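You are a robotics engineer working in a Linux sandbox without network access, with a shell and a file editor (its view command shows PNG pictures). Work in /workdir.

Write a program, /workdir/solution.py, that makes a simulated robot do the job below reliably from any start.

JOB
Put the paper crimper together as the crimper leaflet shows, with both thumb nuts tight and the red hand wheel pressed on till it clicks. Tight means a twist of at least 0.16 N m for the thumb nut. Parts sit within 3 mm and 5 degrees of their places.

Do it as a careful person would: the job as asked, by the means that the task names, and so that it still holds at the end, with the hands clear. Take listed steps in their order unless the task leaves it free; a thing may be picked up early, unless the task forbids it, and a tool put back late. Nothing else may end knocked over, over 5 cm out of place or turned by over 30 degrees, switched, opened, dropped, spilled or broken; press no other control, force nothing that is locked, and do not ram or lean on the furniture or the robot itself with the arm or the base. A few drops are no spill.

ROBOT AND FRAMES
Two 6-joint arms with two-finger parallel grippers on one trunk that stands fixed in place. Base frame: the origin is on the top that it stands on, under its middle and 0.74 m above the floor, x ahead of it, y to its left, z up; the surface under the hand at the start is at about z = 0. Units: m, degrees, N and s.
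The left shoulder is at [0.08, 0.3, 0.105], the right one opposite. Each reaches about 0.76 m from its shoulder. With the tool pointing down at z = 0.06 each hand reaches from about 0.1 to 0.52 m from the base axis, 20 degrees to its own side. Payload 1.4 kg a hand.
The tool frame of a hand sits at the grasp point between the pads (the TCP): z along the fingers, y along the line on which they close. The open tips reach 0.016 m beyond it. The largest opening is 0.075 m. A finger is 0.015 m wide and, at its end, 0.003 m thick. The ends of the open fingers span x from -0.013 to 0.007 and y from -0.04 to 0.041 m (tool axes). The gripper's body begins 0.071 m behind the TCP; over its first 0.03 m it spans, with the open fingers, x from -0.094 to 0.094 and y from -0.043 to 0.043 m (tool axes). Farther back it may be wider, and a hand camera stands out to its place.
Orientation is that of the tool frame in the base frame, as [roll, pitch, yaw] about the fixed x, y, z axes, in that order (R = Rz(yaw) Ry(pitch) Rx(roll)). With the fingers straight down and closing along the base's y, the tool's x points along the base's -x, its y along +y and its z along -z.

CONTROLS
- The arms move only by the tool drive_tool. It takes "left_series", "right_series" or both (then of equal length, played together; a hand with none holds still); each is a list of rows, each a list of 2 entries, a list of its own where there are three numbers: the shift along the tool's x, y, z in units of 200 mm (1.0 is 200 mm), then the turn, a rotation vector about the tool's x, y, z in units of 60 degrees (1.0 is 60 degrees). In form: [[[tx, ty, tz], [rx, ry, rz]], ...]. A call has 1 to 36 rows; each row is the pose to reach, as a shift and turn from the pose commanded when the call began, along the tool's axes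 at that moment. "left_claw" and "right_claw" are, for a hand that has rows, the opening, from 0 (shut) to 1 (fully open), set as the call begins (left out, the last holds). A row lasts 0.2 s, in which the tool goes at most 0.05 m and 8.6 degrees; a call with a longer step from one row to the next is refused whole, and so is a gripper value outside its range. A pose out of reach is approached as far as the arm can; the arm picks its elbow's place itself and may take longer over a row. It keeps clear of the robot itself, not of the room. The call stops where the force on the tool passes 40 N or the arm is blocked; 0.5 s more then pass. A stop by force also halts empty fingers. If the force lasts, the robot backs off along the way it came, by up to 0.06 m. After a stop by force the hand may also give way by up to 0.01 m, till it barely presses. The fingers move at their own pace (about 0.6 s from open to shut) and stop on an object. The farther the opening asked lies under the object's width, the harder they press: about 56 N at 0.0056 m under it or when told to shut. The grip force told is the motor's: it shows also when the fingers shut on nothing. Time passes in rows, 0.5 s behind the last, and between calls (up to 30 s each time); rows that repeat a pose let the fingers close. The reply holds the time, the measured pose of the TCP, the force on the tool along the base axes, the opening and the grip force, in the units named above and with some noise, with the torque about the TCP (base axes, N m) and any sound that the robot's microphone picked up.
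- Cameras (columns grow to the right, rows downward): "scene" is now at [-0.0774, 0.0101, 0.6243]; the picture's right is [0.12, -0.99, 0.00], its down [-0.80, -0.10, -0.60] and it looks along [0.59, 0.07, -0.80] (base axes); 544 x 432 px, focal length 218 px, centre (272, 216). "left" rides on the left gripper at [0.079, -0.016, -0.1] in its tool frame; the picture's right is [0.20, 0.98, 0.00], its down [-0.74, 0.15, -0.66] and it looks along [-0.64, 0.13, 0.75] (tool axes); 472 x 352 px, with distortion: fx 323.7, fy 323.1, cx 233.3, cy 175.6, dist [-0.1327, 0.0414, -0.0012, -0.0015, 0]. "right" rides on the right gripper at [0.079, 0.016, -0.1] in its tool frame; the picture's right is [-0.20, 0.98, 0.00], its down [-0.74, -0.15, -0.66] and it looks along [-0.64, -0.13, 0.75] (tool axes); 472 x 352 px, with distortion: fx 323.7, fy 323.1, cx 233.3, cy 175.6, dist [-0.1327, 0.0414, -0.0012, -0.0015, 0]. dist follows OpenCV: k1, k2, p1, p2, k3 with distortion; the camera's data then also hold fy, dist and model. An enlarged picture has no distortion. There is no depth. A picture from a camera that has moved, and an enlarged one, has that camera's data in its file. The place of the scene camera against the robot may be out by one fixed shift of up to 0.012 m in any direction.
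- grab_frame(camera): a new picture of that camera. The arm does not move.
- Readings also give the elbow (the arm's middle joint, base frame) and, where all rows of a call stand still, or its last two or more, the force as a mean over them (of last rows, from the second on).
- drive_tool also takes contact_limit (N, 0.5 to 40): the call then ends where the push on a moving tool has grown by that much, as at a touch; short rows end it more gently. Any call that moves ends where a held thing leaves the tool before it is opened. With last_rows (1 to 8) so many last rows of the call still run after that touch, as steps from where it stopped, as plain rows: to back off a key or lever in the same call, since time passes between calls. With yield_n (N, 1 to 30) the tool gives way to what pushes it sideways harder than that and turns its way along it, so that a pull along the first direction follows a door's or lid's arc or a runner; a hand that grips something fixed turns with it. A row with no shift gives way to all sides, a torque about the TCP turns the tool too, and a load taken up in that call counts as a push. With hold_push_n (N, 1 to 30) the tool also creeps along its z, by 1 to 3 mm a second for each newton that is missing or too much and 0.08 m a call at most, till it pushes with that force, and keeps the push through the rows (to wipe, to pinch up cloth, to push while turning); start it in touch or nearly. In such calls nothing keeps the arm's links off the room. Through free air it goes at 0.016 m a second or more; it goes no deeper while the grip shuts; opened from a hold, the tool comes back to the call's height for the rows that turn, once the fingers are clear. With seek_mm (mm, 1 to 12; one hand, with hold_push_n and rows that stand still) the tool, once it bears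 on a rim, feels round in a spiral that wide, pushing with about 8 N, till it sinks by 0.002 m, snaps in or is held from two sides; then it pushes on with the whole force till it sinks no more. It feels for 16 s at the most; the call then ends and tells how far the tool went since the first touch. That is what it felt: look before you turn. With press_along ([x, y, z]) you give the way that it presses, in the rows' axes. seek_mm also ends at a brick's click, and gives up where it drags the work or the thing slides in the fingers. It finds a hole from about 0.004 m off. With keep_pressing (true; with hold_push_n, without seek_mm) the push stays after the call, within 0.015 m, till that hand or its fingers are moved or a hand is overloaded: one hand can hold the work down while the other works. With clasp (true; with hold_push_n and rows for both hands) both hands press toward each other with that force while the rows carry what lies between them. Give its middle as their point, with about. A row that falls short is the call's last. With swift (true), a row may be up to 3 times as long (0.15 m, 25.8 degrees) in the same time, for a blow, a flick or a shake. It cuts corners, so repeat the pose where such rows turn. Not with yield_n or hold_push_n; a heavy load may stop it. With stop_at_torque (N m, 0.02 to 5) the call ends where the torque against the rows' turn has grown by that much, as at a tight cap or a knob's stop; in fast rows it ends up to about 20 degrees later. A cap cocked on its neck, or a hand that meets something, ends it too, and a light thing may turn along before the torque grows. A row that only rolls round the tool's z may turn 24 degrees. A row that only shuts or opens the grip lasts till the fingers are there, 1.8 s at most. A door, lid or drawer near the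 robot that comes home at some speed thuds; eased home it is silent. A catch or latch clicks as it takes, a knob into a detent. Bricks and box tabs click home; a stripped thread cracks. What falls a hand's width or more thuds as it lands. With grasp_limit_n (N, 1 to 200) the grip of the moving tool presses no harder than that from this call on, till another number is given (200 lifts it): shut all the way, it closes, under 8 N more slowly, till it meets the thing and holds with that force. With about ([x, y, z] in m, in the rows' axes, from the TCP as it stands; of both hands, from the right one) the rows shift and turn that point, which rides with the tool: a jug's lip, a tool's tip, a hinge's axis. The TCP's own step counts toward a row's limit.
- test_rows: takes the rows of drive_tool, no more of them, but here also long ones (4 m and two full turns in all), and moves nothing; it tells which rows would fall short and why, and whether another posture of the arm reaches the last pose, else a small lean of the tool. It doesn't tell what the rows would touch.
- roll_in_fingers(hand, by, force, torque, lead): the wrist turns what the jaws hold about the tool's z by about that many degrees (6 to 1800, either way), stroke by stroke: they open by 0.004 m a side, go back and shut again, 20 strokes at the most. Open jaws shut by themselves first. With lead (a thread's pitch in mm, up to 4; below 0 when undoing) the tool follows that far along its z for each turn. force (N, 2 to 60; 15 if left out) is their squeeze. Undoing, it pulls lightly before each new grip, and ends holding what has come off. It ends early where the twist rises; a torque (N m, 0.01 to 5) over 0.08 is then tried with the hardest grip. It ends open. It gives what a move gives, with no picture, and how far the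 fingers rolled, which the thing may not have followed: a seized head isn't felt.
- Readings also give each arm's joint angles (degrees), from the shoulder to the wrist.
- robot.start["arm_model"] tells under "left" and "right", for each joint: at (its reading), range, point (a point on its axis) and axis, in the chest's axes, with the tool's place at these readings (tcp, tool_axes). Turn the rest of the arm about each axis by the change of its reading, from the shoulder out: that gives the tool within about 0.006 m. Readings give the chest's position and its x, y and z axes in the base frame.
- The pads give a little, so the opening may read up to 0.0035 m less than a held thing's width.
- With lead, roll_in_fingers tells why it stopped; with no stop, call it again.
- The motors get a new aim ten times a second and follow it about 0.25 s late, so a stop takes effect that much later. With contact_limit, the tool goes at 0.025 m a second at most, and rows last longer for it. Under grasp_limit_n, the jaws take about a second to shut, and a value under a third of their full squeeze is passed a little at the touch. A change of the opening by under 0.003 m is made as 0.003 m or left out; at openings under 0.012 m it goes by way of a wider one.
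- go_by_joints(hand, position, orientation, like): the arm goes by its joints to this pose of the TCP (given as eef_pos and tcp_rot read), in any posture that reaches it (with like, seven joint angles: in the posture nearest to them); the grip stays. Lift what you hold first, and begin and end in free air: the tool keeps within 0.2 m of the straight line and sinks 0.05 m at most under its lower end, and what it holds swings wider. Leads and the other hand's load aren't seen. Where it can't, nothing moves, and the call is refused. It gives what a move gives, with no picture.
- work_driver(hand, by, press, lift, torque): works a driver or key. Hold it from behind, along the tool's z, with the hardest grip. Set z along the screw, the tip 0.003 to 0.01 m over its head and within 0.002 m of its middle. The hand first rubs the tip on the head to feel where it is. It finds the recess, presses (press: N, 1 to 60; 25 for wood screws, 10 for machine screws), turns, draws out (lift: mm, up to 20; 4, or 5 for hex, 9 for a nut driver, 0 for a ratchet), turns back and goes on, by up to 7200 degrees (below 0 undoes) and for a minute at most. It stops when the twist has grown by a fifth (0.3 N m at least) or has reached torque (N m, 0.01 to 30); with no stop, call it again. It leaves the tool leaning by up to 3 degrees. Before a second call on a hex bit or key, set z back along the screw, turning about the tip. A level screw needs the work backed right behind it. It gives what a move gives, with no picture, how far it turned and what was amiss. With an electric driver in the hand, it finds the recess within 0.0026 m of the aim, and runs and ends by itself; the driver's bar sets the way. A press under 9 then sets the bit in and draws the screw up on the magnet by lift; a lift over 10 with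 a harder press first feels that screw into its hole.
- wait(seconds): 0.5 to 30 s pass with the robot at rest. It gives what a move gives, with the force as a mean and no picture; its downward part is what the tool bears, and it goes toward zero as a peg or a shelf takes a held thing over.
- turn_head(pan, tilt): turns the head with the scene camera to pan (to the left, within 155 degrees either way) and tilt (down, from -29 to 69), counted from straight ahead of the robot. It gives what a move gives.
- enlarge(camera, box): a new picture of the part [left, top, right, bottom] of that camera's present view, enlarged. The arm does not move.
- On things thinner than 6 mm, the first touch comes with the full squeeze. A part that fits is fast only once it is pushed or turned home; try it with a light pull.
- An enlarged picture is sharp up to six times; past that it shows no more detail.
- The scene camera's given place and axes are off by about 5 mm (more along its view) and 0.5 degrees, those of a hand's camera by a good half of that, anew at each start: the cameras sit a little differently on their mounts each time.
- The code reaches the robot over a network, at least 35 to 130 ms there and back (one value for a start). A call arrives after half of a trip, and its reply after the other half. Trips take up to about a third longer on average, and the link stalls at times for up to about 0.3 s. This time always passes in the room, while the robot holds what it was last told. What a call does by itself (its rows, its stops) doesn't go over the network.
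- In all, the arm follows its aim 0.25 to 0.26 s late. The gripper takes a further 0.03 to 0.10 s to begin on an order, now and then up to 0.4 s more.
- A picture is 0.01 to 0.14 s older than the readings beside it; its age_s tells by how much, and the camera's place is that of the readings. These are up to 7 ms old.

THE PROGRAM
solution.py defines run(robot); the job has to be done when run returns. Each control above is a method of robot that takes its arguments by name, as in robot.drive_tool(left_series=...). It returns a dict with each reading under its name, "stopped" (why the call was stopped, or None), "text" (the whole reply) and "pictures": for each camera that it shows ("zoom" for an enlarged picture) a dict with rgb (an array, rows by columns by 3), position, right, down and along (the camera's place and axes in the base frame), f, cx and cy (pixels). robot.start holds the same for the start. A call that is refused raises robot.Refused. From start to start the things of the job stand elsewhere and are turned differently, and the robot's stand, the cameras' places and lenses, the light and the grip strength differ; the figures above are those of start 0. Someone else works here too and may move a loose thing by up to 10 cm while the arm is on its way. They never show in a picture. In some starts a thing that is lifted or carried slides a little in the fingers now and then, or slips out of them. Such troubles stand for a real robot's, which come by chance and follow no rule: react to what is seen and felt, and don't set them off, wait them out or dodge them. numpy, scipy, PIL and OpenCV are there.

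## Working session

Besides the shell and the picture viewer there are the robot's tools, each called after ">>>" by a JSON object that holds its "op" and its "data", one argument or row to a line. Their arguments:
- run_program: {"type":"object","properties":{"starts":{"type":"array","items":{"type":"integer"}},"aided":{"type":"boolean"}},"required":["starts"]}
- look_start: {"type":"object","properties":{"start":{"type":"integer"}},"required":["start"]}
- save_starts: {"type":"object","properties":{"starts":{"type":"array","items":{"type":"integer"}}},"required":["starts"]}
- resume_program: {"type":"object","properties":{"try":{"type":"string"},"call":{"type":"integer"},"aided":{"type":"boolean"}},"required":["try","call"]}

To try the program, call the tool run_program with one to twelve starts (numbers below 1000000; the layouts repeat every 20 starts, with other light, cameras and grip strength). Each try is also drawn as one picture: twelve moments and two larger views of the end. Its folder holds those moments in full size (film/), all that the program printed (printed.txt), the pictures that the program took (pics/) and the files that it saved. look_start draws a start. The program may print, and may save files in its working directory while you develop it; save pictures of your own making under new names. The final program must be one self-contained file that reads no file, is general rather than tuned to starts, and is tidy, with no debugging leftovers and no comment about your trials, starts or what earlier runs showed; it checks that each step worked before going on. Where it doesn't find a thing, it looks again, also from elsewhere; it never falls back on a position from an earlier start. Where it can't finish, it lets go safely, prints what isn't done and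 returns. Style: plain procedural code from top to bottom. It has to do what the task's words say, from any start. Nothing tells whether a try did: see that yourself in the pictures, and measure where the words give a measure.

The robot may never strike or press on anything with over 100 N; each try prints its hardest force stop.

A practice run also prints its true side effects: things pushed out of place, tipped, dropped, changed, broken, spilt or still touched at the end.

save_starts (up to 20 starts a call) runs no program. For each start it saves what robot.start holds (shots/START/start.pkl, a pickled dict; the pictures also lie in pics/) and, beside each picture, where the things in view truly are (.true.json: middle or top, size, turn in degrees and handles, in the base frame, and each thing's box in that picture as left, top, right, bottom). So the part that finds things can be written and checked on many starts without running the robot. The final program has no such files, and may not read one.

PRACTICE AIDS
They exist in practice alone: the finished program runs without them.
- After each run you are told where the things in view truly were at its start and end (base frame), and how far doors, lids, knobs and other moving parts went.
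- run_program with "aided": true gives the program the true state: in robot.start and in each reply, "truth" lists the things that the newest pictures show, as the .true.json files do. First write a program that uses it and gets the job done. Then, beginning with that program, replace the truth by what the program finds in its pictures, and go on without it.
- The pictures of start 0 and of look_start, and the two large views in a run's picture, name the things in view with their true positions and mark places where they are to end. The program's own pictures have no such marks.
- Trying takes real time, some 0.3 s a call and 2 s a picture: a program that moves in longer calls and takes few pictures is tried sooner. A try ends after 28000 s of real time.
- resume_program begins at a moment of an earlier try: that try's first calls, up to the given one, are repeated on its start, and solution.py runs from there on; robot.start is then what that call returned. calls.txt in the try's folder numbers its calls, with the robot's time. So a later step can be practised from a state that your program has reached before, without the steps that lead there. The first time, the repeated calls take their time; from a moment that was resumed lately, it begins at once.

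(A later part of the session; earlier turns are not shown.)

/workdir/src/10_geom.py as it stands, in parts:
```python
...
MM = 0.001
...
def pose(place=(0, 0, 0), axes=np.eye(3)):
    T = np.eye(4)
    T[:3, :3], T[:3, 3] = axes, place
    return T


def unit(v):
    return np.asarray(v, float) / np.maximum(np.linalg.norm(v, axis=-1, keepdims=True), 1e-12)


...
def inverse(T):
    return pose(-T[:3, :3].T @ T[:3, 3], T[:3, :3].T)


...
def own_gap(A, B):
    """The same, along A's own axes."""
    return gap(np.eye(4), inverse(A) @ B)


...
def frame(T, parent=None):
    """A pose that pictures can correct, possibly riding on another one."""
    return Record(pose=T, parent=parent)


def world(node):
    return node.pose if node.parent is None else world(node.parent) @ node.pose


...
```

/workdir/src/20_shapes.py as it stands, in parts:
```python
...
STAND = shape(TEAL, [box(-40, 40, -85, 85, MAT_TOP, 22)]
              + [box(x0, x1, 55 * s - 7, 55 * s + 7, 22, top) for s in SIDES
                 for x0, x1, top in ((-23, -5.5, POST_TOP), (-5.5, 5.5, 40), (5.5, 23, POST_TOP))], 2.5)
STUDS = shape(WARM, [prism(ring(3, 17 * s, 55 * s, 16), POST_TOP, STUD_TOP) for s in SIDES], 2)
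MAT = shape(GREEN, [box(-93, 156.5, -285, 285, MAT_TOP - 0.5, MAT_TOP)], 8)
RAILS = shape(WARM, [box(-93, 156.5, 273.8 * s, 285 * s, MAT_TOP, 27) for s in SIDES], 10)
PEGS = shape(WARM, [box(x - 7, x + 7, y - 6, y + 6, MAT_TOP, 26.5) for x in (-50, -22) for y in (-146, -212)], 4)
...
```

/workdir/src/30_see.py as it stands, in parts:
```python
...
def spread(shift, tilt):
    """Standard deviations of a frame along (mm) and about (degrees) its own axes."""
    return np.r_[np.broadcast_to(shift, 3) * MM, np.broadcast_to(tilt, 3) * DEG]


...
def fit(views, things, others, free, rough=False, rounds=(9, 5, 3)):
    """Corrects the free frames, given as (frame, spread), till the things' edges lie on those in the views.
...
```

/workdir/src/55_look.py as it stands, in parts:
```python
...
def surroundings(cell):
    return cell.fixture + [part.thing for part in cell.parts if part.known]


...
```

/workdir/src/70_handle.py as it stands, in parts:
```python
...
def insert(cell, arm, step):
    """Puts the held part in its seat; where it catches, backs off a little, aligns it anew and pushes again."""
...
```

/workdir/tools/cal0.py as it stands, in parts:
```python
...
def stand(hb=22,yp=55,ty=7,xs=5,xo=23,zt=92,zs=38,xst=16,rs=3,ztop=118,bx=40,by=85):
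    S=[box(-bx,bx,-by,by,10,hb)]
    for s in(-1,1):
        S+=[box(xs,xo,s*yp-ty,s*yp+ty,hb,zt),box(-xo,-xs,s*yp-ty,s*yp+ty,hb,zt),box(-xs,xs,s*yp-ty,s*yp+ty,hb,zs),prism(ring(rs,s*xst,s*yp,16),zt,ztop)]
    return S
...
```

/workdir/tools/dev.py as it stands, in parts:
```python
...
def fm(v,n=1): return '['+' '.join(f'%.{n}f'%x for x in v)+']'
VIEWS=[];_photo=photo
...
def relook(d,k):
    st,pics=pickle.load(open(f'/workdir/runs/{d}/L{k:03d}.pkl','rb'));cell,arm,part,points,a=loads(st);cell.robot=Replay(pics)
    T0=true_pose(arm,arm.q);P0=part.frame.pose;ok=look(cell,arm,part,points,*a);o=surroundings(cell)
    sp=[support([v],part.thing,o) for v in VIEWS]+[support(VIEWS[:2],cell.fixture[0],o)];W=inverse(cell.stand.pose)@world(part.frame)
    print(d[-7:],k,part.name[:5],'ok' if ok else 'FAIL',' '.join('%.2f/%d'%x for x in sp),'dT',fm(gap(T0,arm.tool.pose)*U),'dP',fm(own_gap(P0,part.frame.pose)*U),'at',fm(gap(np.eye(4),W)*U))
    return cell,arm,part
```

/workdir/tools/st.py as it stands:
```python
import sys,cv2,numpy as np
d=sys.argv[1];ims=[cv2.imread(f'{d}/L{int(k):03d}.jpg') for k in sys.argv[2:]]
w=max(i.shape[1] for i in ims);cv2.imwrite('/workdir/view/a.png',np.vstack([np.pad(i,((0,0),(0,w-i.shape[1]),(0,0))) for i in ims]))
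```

```bash
cd /workdir && sed -n '/kept s1/,$p' runs/012_start16/printed.txt | cut -c1-175 | grep -v '^   n' | head -34; echo; grep -v '^   [ns]' runs/012_start18/printed.txt | cut -c1-200 | sed -n '7,50p'
```

```text
== kept s1 at call 89
idler roller left 2.8093347992374005
 L10 c93 idler ok sup 0.81/119 0.85/119 0.92/177 0.97/476 dT [1.2 0.8 0.6 -0.0 -0.0 0.3] dP [-0.9 -0.6 0.8 0.4 -0.1 0.2] at [21.0 195.5 24.2 0.3 -0.1 0.2]
   s [-1.6 -0.1 -27.5] short [-1.6 -0.3 -0.5 0.7 0.4 -0.1] F [-1 0 -1] w 43.5
 L11 c97 idler ok sup 0.85/180 0.81/180 0.92/146 0.89/409 dT [-0.4 0.4 -0.1 0.1 0.1 0.0] dP [0.3 0.8 0.8 2.0 0.0 1.4] at [21.3 196.3 25.0 2.3 -0.1 1.6]
   s [-1.0 -0.1 -13.5] short [-1.7 1.9 -0.6 0.2 -0.0 0.4] F [1 1 -1] w 43.5
 L12 c101 idler ok sup 0.86/180 0.86/180 0.88/121 0.74/378 dT [-0.2 1.1 -0.2 0.1 0.1 0.2] dP [0.6 -1.1 -1.0 -1.1 -0.1 -0.6] at [21.9 195.3 24.0 1.2 -0.2 1.0]
   s [0.0 0.0 40.0] short [1.1 -0.1 1.0 -0.2 -0.7 0.0] F [1 1 -1] w 26.5
 L13 c108 idler ok sup 0.87/145 0.89/139 0.93/129 0.97/168 dT [-2.1 -1.7 -0.5 0.3 0.1 -0.1] dP [0.4 4.3 -0.6 -1.5 0.0 -0.5] at [-3.3 3.8 113.4 -0.5 0.7 -0.6]
   s [3.1 -3.9 -2.7] short [2.5 -1.5 1.8 -0.5 -0.1 0.2] F [1 -2 -1] w 26.5
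 L14 c113 idler ok sup 0.88/144 0.85/153 0.90/128 0.94/195 dT [0.4 0.5 0.2 0.2 -0.1 0.2] dP [0.1 -0.0 -0.1 -0.1 0.0 0.1] at [0.7 0.7 109.2 0.3 -0.6 0.2]
 L15 c118 idler ok sup 0.85/145 0.84/153 0.94/125 0.94/193 dT [-0.7 -0.5 0.4 -0.1 0.2 -0.0] dP [-0.0 -0.1 -0.0 -0.1 0.0 -0.1] at [-1.0 -0.7 109.3 -0.2 -0.1 -0.0]
 L16 c122 idler ok sup 0.87/144 0.85/153 0.93/128 0.95/190 dT [0.5 0.3 -0.4 0.1 -0.1 0.1] dP [0.0 0.1 -0.0 0.1 0.0 0.1] at [0.2 0.2 109.3 0.3 -0.5 0.2]
   s [-0.4 -0.0 -10.0] short [0.8 0.4 0.0 -0.3 -0.2 0.2] F [3 -2 -0] w 26.5
   s [0.8 0.4 -10.0] short [0.2 0.1 -1.1 -0.1 -0.1 0.1] F [2 -3 -0] w 26.5
   s [0.2 0.1 -10.0] short [0.4 -0.2 -1.1 -0.0 -0.1 -0.1] F [-1 1 -2] w 26.5
   s [0.4 -0.2 -8.6] short [0.2 -0.2 -4.3 0.1 0.0 -0.1] F [4 -3 2] w 26.5
   s [0.2 -0.2 -4.3] short [-0.1 -0.2 -4.5 0.1 0.0 -0.1] F [1 -1 1] w 26.5
 L17 c131 idler ok sup 0.91/99 0.89/101 0.86/81 0.76/440 dT [0.4 0.4 0.2 -0.1 0.1 0.0] dP [-1.6 -0.4 -0.5 -0.3 0.0 -1.4] at [-1.1 0.0 72.8 -0.5 0.1 -1.2]
 L18 c134 idler ok sup 0.92/100 0.93/100 0.86/78 0.77/438 dT [0.0 -0.0 -0.0 -0.0 0.0 0.0] dP [-0.2 0.1 0.3 -0.1 0.0 -0.0] at [-1.3 0.1 73.1 -0.6 0.0 -1.2]
 L19 c143 idler ok sup 0.90/101 0.87/101 0.88/86 0.76/439 dT [-1.2 -0.7 -0.6 0.1 0.2 -0.3] dP [0.1 -0.1 -0.1 -0.0 -0.0 -0.0] at [-1.3 0.0 73.7 -0.4 -0.2 -0.9]
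 L20 c152 idler ok sup 0.91/105 0.90/105 0.88/86 0.79/398 dT [-1.1 -0.7 -0.0 0.0 0.1 -0.4] dP [0.1 -0.0 0.0 -0.1 0.0 -0.3] at [-1.3 -0.3 76.3 -0.5 -0.8 -1.0]
 L21 c160 idler ok sup 0.91/103 0.90/104 0.85/86 0.80/388 dT [-0.7 -0.7 -0.0 -0.0 0.1 -0.2] dP [0.2 -0.1 -0.3 -0.3 -0.0 -0.4] at [-1.2 -0.6 76.4 -0.4 -1.3 -0.7]
 L22 c169 idler ok sup 0.85/104 0.89/104 0.85/85 0.81/384 dT [-0.1 0.1 0.2 0.0 0.2 -0.1] dP [-0.1 -0.1 -0.1 -0.6 0.0 -0.2] at [-1.2 -0.7 76.9 -0.2 -2.2 -0.6]
 L23 c173 idler ok sup 0.87/102 0.87/102 0.90/82 0.80/442 dT [-0.9 -0.7 0.2 0.0 0.1 -0.2] dP [-0.0 -0.1 -0.4 -0.4 0.0 0.3] at [-1.3 -0.7 76.8 -0.0 -2.9 -0.1]
 L24 c182 idler ok sup 0.92/103 0.90/104 0.88/76 0.82/432 dT [-0.7 -0.2 0.3 0.0 0.1 -0.1] dP [0.1 0.0 -0.3 -0.4 0.0 0.1] at [-1.2 -0.7 77.0 0.3 -4.0 0.0]
 L25 c191 idler ok sup 0.90/103 0.90/103 0.87/74 0.80/429 dT [0.4 0.5 -0.1 -0.2 0.2 -0.0] dP [-0.0 -0.1 -0.0 -0.3 0.0 0.0] at [-1.3 -0.8 77.4 -0.1 -4.0 -0.0]
   s [0.8 0.2 -4.4] short [-0.1 0.5 -4.3 0.3 0.6 0.0] F [-1 1 -2] w 26.9
 L26 c202 idler ok sup 0.89/100 0.88/100 0.87/85 0.73/431 dT [-1.3 -0.1 0.5 -0.0 0.3 -0.3] dP [-0.0 -0.2 0.0 -0.7 -0.0 -0.3] at [-1.2 -0.8 73.2 -1.1 -0.3 -0.6]
 L27 c205 idler ok sup 0.87/99 0.93/99 0.85/81 0.72/433 dT [0.1 -0.0 0.0 -0.0 0.1 -0.0] dP [-0.1 -0.1 -0.1 -0.0 -0.0 0.2] at [-1.2 -1.0 73.1 -1.1 -0.3 -0.4]
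 L28 c214 idler ok sup 0.89/105 0.88/105 0.82/83 0.71/423 dT [-1.5 -1.3 0.3 0.0 0.1 -0.4] dP [-0.0 0.4 0.1 -0.8 -0.0 -0.3] at [-1.3 -0.6 77.6 -0.4 -2.8 -0.4]
 L29 c223 idler ok sup 0.87/106 0.90/105 0.83/82 0.68/421 dT [-0.4 -0.2 -0.1 0.1 0.1 -0.0] dP [-0.0 0.3 0.3 0.2 0.0 0.1] at [-1.3 -0.2 78.2 -0.2 -2.9 -0.3]
 L30 c232 idler ok sup 0.88/108 0.89/106 0.85/82 0.68/418 dT [-0.4 -0.3 0.1 0.0 0.1 -0.1] dP [-0.0 0.1 -0.0 0.1 -0.0 0.1] at [-1.3 -0.2 78.1 0.1 -3.2 -0.2]
 L31 c241 idler ok sup 0.87/110 0.90/108 0.83/81 0.69/422 dT [-0.4 -0.1 -0.1 -0.0 0.2 -0.1] dP [-0.1 0.4 0.3 0.3 -0.0 0.2] at [-1.3 0.3 78.3 0.6 -3.4 -0.0]

driving roller left 2.204927717687062
 L1 c35 drivi ok sup 0.89/166 0.89/166 0.93/229 0.96/908 dT [-0.6 -2.0 -0.2 0.0 -0.1 -0.4] dP [-1.7 1.0 0.4 0.9 0.0 1.1] at [-41.2 201.0 24.2 1.3 0.1 0.7]
 L2 c39 drivi ok sup 0.89/203 0.89/203 0.96/158 0.79/792 dT [0.0 -0.4 -1.3 0.0 0.4 0.4] dP [0.5 0.0 -1.0 -1.2 -0.1 0.0] at [-40.6 201.0 23.2 0.1 -0.1 0.7]
 L3 c43 drivi ok sup 0.89/199 0.89/199 0.93/157 0.77/624 dT [-0.4 -0.4 0.3 -0.1 -0.0 0.1] dP [0.6 -0.3 0.1 0.2 0.1 -0.1] at [-40.1 200.8 23.3 0.2 0.0 0.6]
 L4 c49 drivi ok sup 0.93/166 0.88/164 0.96/175 0.99/194 dT [-2.7 -2.5 -2.4 0.6 0.1 -0.3] dP [0.3 -1.1 -1.0 -0.4 0.0 -0.3] at [-2.4 1.3 113.9 1.0 0.8 -0.3]
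 L5 c57 drivi ok sup 0.94/166 0.86/164 0.95/176 0.99/199 dT [1.4 1.5 -0.7 0.1 0.1 0.2] dP [0.0 -0.0 0.0 -0.0 0.0 0.0] at [1.0 1.4 109.0 0.2 0.1 0.0]
 L6 c63 drivi ok sup 0.92/167 0.87/166 0.96/174 0.98/200 dT [-0.5 -0.7 0.1 -0.1 0.1 -0.1] dP [0.0 0.0 0.0 -0.0 0.0 0.1] at [-0.6 -0.4 109.5 -0.4 0.6 -0.1]
 L7 c76 drivi ok sup 0.94/57 0.94/57 0.89/100 0.89/536 dT [-1.3 1.1 -0.5 -0.2 0.2 0.0] dP [-0.6 -1.0 -2.3 1.1 0.0 -0.5] at [-0.3 -1.0 43.7 0.5 -0.3 -0.5]
insert True
 L8 c81 drivi ok sup 0.96/105 0.96/105 0.90/154 0.99/438 dT [0.5 0.1 -0.8 0.2 0.1 0.0] dP [-1.1 0.3 3.3 0.7 -0.1 1.3] at [-1.4 -0.8 47.1 1.1 -0.4 0.7]
== kept s1 at call 81
idler roller left 2.4459377596902225
 L9 c85 idler ok sup 0.82/110 0.89/110 0.91/183 0.96/461 dT [0.6 0.8 1.0 -0.0 -0.1 0.2] dP [-0.7 -0.9 0.3 0.2 -0.1 0.0] at [21.0 195.2 23.7 0.4 -0.1 0.2]
 L10 c89 idler ok sup 0.78/180 0.80/180 0.90/137 0.87/394 dT [-0.2 0.4 0.1 0.1 0.0 -0.1] dP [0.1 0.7 1.7 2.4 -0.0 0.6] at [21.0 195.8 25.4 2.9 -0.1 0.8]
 L11 c93 idler ok sup 0.85/180 0.86/180 0.88/93 0.78/428 dT [-0.3 1.0 0.0 0.1 0.1 0.1] dP [0.3 -0.0 0.5 0.2 0.0 0.8] at [21.3 195.8 25.9 3.1 -0.1 1.6]
 L12 c99 idler ok sup 0.82/154 0.80/141 0.96/132 0.90/176 dT [-0.8 -0.5 -1.0 0.2 -0.0 -0.1] dP [-0.0 1.8 -1.9 -2.1 -0.0 -0.1] at [-3.3 2.7 112.8 -1.1 0.6 -0.2]
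 L13 c103 idler ok sup 0.88/145 0.84/152 0.93/138 0.95/187 dT [0.2 0.5 0.1 0.1 -0.0 0.1] dP [0.3 0.2 -0.9 -1.1 0.0 -0.3] at [0.3 0.5 109.0 -0.9 0.3 -0.5]
 L14 c112 idler ok sup 0.88/145 0.85/154 0.93/137 0.95/189 dT [0.2 -0.1 0.3 0.1 0.0 0.0] dP [0.0 -0.1 0.0 -0.2 0.0 0.1] at [0.2 0.2 109.5 -1.2 0.4 0.1]
 L15 c121 idler ok sup 0.88/144 0.85/154 0.94/122 0.94/189 dT [-0.8 -1.0 0.1 -0.0 0.0 -0.1] dP [-0.0 0.1 0.1 0.0 0.0 0.1] at [-1.1 -0.7 109.5 -0.7 0.0 -0.0]
 L16 c125 idler ok sup 0.87/145 0.81/154 0.94/123 0.96/190 dT [0.6 0.3 -0.2 0.2 -0.2 -0.1] dP [-0.1 -0.0 -0.1 0.0 0.0 -0.1] at [0.2 0.5 109.3 -0.2 -0.4 -0.2]
 L17 c131 idler ok sup 0.88/145 0.84/154 0.95/123 0.94/189 dT [-0.6 -0.3 0.3 -0.1 0.1 -0.1] dP [0.1 0.0 -0.0 0.1 0.0 0.1] at [-0.4 -0.4 109.4 -0.5 -0.2 -0.2]
 L18 c140 idler ok sup 0.92/94 0.88/100 0.95/73 0.84/438 dT [0.2 0.9 0.2 0.2 -0.0 0.1] dP [-1.4 -1.5 -1.2 -0.9 0.0 -1.2] at [-1.0 -1.0 71.9 -0.9 -0.2 -1.1]
insert True
 L19 c145 idler ok sup 0.93/105 0.93/105 0.96/104 0.96/345 dT [1.4 0.8 -0.3 0.0 -0.0 0.2] dP [0.1 0.5 2.1 1.8 -0.1 1.4] at [-0.9 -0.4 74.0 0.9 -0.3 0.3]
== kept s2 at call 145
left pressure block left 3.09370197641227
 L20 c149 press ok sup 1.00/219 1.00/219 0.99/215 0.96/314 dT [-0.1 -1.5 -1.9 0.0 -0.0 -0.1] dP [0.7 -0.1 -1.1 0.6 -0.2 0.4] at [-35.3 -146.3 30.5 0.6 -0.5 0.2]
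 L21 c153 press ok sup 1.00/220 0.96/231 0.99/207 0.89/298 dT [0.6 0.1 -0.8 -0.1 0.0 0.0] dP [-0.2 -0.1 0.1 -0.1 0.1 -0.1] at [-35.5 -146.4 30.6 0.5 -0.3 0.2]
 L22 c157 press ok sup 1.00/225 0.91/235 0.96/178 0.79/265 dT [0.8 0.3 -0.1 -0.1 -0.1 0.0] dP [-0.1 -0.0 0.1 -0.5 0.1 -0.0] at [-35.6 -146.4 30.6 0.0 -0.2 0.1]
 L23 c163 press ok sup 0.98/152 0.95/154 0.67/144 0.98/186 dT [-0.1 -0.0 -0.2 0.0 0.1 -0.1] dP [0.0 0.0 -0.0 0.8 0.0 0.2] at [-2.7 53.1 140.8 0.2 -0.4 0.3]
 L24 c169 press ok sup 0.99/145 1.00/149 0.64/144 0.90/203 dT [0.1 0.2 0.0 0.1 0.0 0.1] dP [-0.0 0.1 0.0 1.5 0.0 -0.0] at [0.1 55.1 127.0 1.3 0.1 0.9]
 L25 c178 press ok sup 0.99/144 1.00/149 0.66/144 0.86/207 dT [-0.2 0.2 -0.2 0.0 -0.0 -0.1] dP [0.0 0.0 -0.0 0.5 0.0 0.0] at [-0.1 54.9 127.3 1.7 0.1 0.7]
 L26 c187 press ok sup 0.99/144 0.99/149 0.65/142 0.84/205 dT [-0.0 -0.1 -0.2 0.0 -0.0 -0.1] dP [0.1 0.0 -0.0 0.3 -0.0 -0.0] at [0.2 54.6 126.2 2.2 0.2 0.7]
 L27 c196 press ok sup 0.99/144 1.00/149 0.66/144 0.86/206 dT [-0.1 0.0 0.1 0.0 -0.0 -0.0] dP [-0.0 -0.0 0.0 -0.2 -0.0 -0.0] at [0.3 54.6 126.7 2.0 0.1 0.3]
 L28 c205 press ok sup 0.99/144 1.00/149 0.66/150 0.92/195 dT [0.1 -0.1 -0.2 0.0 -0.0 0.0] dP [0.1 -0.1 -0.1 -1.2 -0.0 -0.1] at [0.4 54.5 126.8 0.9 0.1 -0.4]
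 L29 c214 press ok sup 0.99/144 1.00/149 0.65/144 0.94/202 dT [0.4 0.3 0.2 0.1 -0.1 0.1] dP [-0.1 -0.0 0.1 -0.0 0.1 0.1] at [0.1 55.2 127.4 1.0 0.1 0.6]
 L30 c221 press ok sup 0.99/145 0.99/150 0.60/142 0.89/203 dT [-0.1 0.3 -0.1 0.1 -0.0 -0.1] dP [-0.0 0.1 0.0 1.2 0.1 0.0] at [-0.0 55.0 127.0 2.2 0.2 0.9]
 L31 c234 press ok sup 0.99/125 0.99/135 0.83/144 0.88/156 dT [0.1 0.5 -0.7 0.0 0.0 0.1] dP [0.3 -0.1 -0.1 -0.8 -0.4 -0.2] at [0.2 54.9 98.1 -0.7 -0.6 -0.4]
insert True
 L32 c239 press ok sup 0.98/157 0.96/160 0.97/147 0.85/191 dT [0.0 0.4 0.1 0.0 0.1 0.0] dP [-0.7 0.0 0.7 7.9 0.2 0.3] at [-0.5 54.9 98.8 7.3 -0.4 -0.1]
== kept s3 at call 239
right pressure block right 2.702512552912127
 L33 c244 press ok sup 1.00/221 1.00/223 0.99/217 0.94/68 dT [0.3 1.0 -0.6 0.0 0.2 -0.0] dP [0.2 0.1 0.0 -0.8 -0.1 0.1] at [-35.8 -212.2 31.6 -0.7 -0.2 -0.1]
 L34 c248 press ok sup 0.95/223 0.90/231 0.99/170 0.71/42 dT [0.2 0.1 -0.2 -0.1 0.2 -0.1] dP [-0.3 0.2 0.1 0.6 0.3 -0.0] at [-36.1 -212.0 31.8 -0.1 0.1 -0.1]
```

```bash
cd /workdir && python3 tools/st.py runs/012_start18 26 32 44
```

```text
(no output)
```

View /workdir/view/a.png

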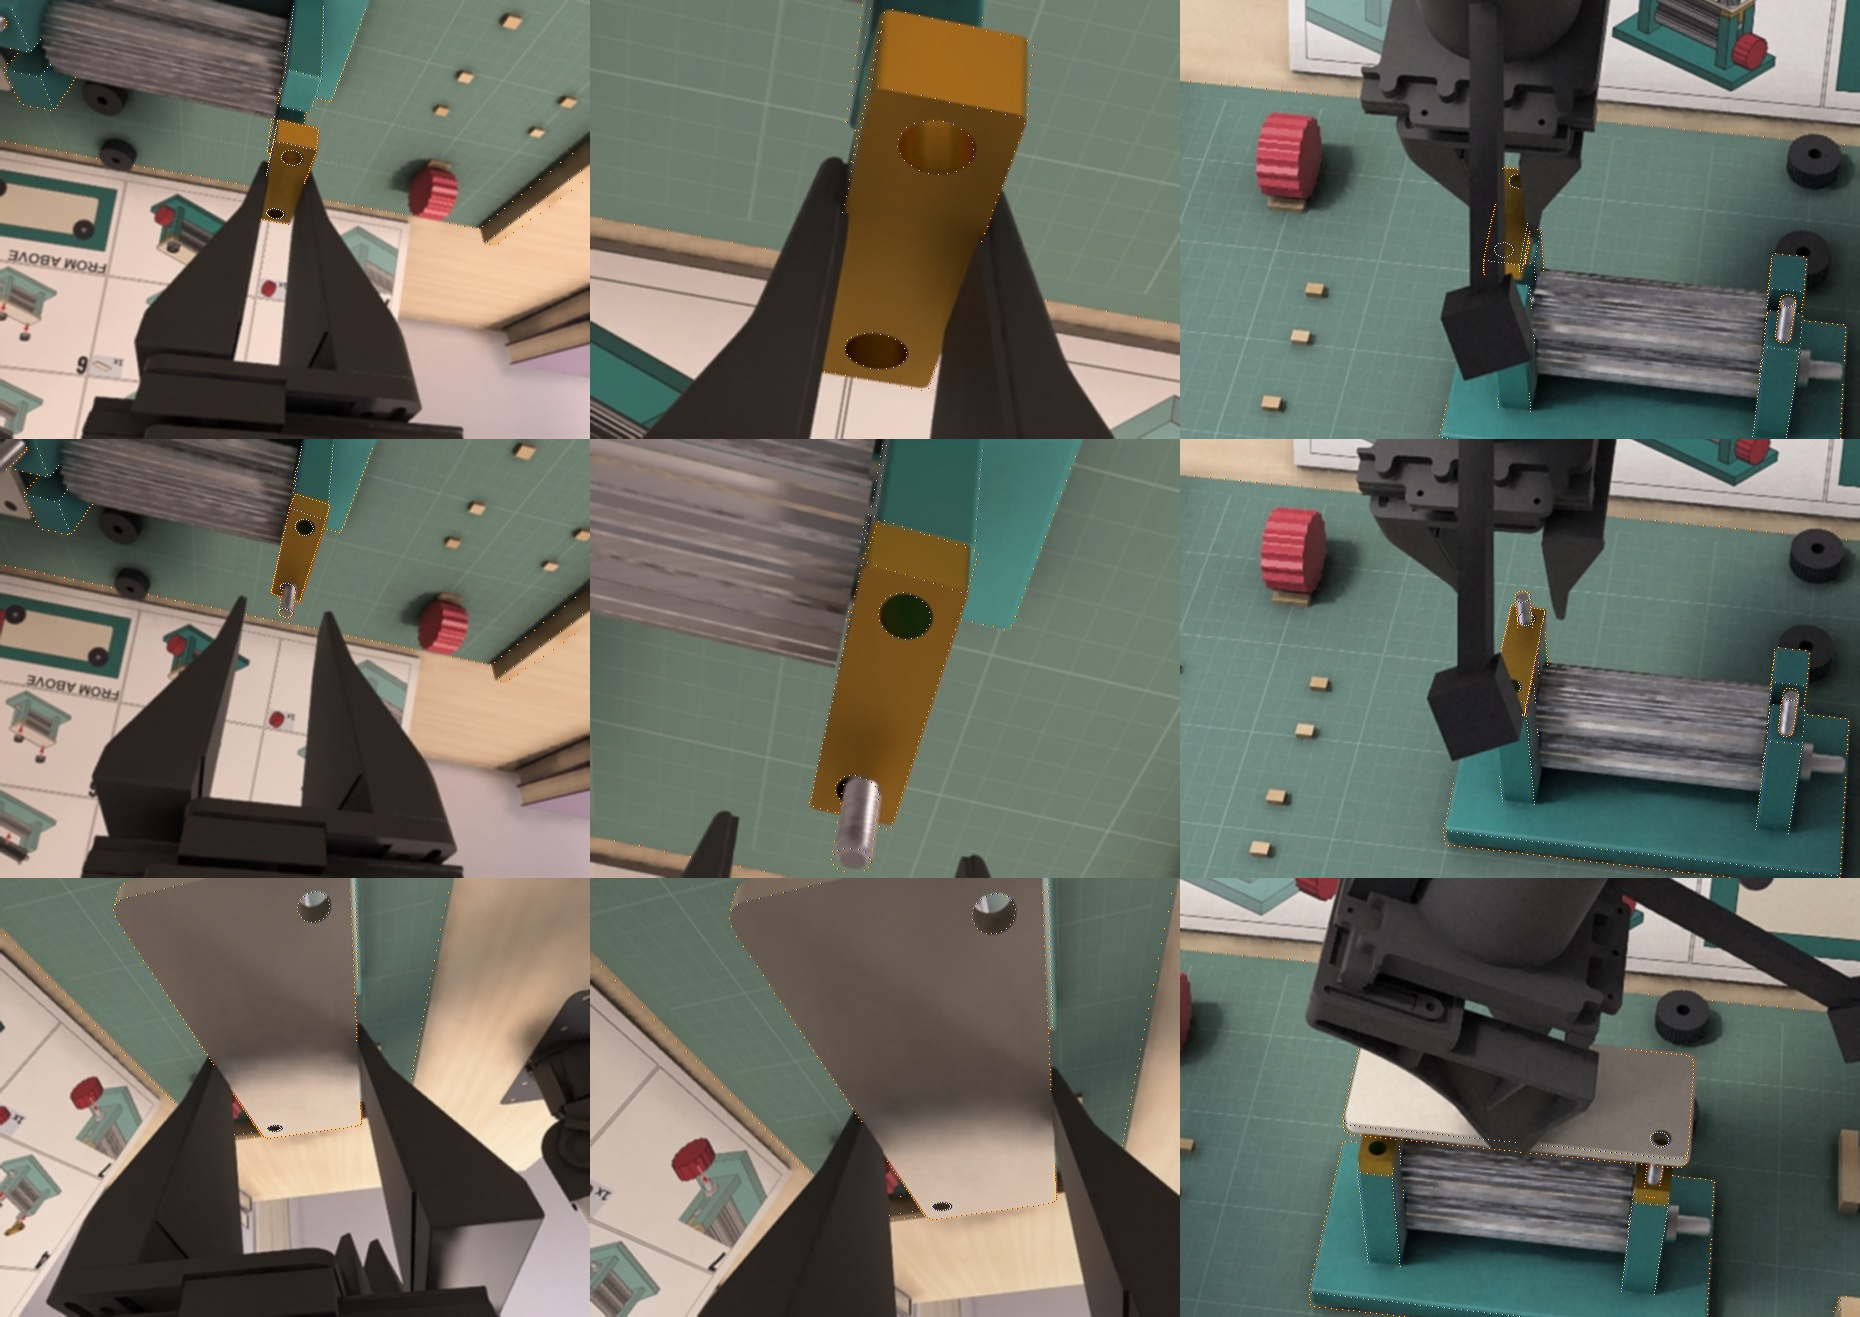

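```bash
cd /workdir && cat > /tmp/a.py <<'E'
import sys;sys.path.insert(0,'/workdir/tools')
from dev import *
import dev
planes=[]
for k,pts in((26,[(1492,290),(1487,30)]),(44,[(1830,1000-878),(1590,885-878)])):
    cell,arm,part=relook('012_start18',k);v=VIEWS[2];C=inverse(arm.tool.pose)@world(v.frame)
    rays=[C[:3,:3]@np.r_[((np.array(p)-[1180,-50])/1.25-v.centre)/v.f,1] for p in pts]
    n=unit(np.cross(*rays));m=np.array([1,arm.side,1]);planes.append((n*m,n@C[:3,3]));print(arm.camera.pose[:3,3]*1e3)
A=np.array([p[0] for p in planes]);b=np.array([p[1] for p in planes])
for x in(90,60,30,0,-30,-44): print(x,np.linalg.solve(A[:,1:],b-A[:,0]*x*MM)*1e3)
for k in (10,17,25,33):
    cell,arm,part=relook('012_start16',k);v=VIEWS[2];v.frame=cell.eye
    for th in([STAND,STUDS],[MAT,RAILS,PEGS]):
        f=frame(cell.stand.pose);fit([v],[(t,f) for t in th],surroundings(cell)[5:]+[(STAND,f)],[(f,spread((3,3,.01),(.01,.01,2)))]);print('   ',fm(own_gap(cell.stand.pose,f.pose)*U,2))
E
python3 /tmp/a.py | cut -c1-80
```

```text
start18 26 press ok 0.99/144 0.99/149 0.65/142 0.84/205 dT [-0.0 -0.1 -0.2 0.0 0
[  79.87  -14.01 -100.83]
start18 44 bridg FAIL 0.97/183 0.98/185 0.93/218 0.02/59 dT [0.0 0.0 0.0 0.0 0.0
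[ 73.35  16.81 -96.72]
90 [ -20.15 -109.58]
60 [ -15.28 -109.69]
30 [ -10.41 -109.81]
0 [  -5.54 -109.92]
-30 [  -0.67 -110.03]
-44 [   1.6  -110.08]
start16 10 idler ok 0.81/119 0.84/119 0.92/177 0.97/475 dT [1.1 0.8 0.6 -0.0 -0.
    [0.35 0.12 -0.00 -0.00 -0.00 0.09]
    [-0.05 -0.22 0.00 0.00 -0.00 0.07]
start16 17 idler ok 0.92/99 0.91/99 0.85/86 0.77/439 dT [0.4 0.3 0.2 -0.1 0.1 0.
    [0.20 0.07 -0.00 -0.00 0.00 0.10]
    [-0.09 -0.00 -0.00 -0.00 0.00 0.04]
start16 25 idler ok 0.89/104 0.91/104 0.88/75 0.80/429 dT [0.4 0.5 -0.1 -0.2 0.2
    [0.33 -0.08 -0.00 -0.00 0.00 0.83]
    [0.03 -0.00 0.00 -0.00 -0.00 0.09]
start16 33 idler ok 0.91/103 0.90/103 0.86/83 0.67/449 dT [0.2 0.4 -0.2 -0.1 0.3
    [0.64 -0.24 -0.00 -0.00 0.00 1.49]
    [0.29 0.00 0.00 -0.00 -0.00 0.10]
```

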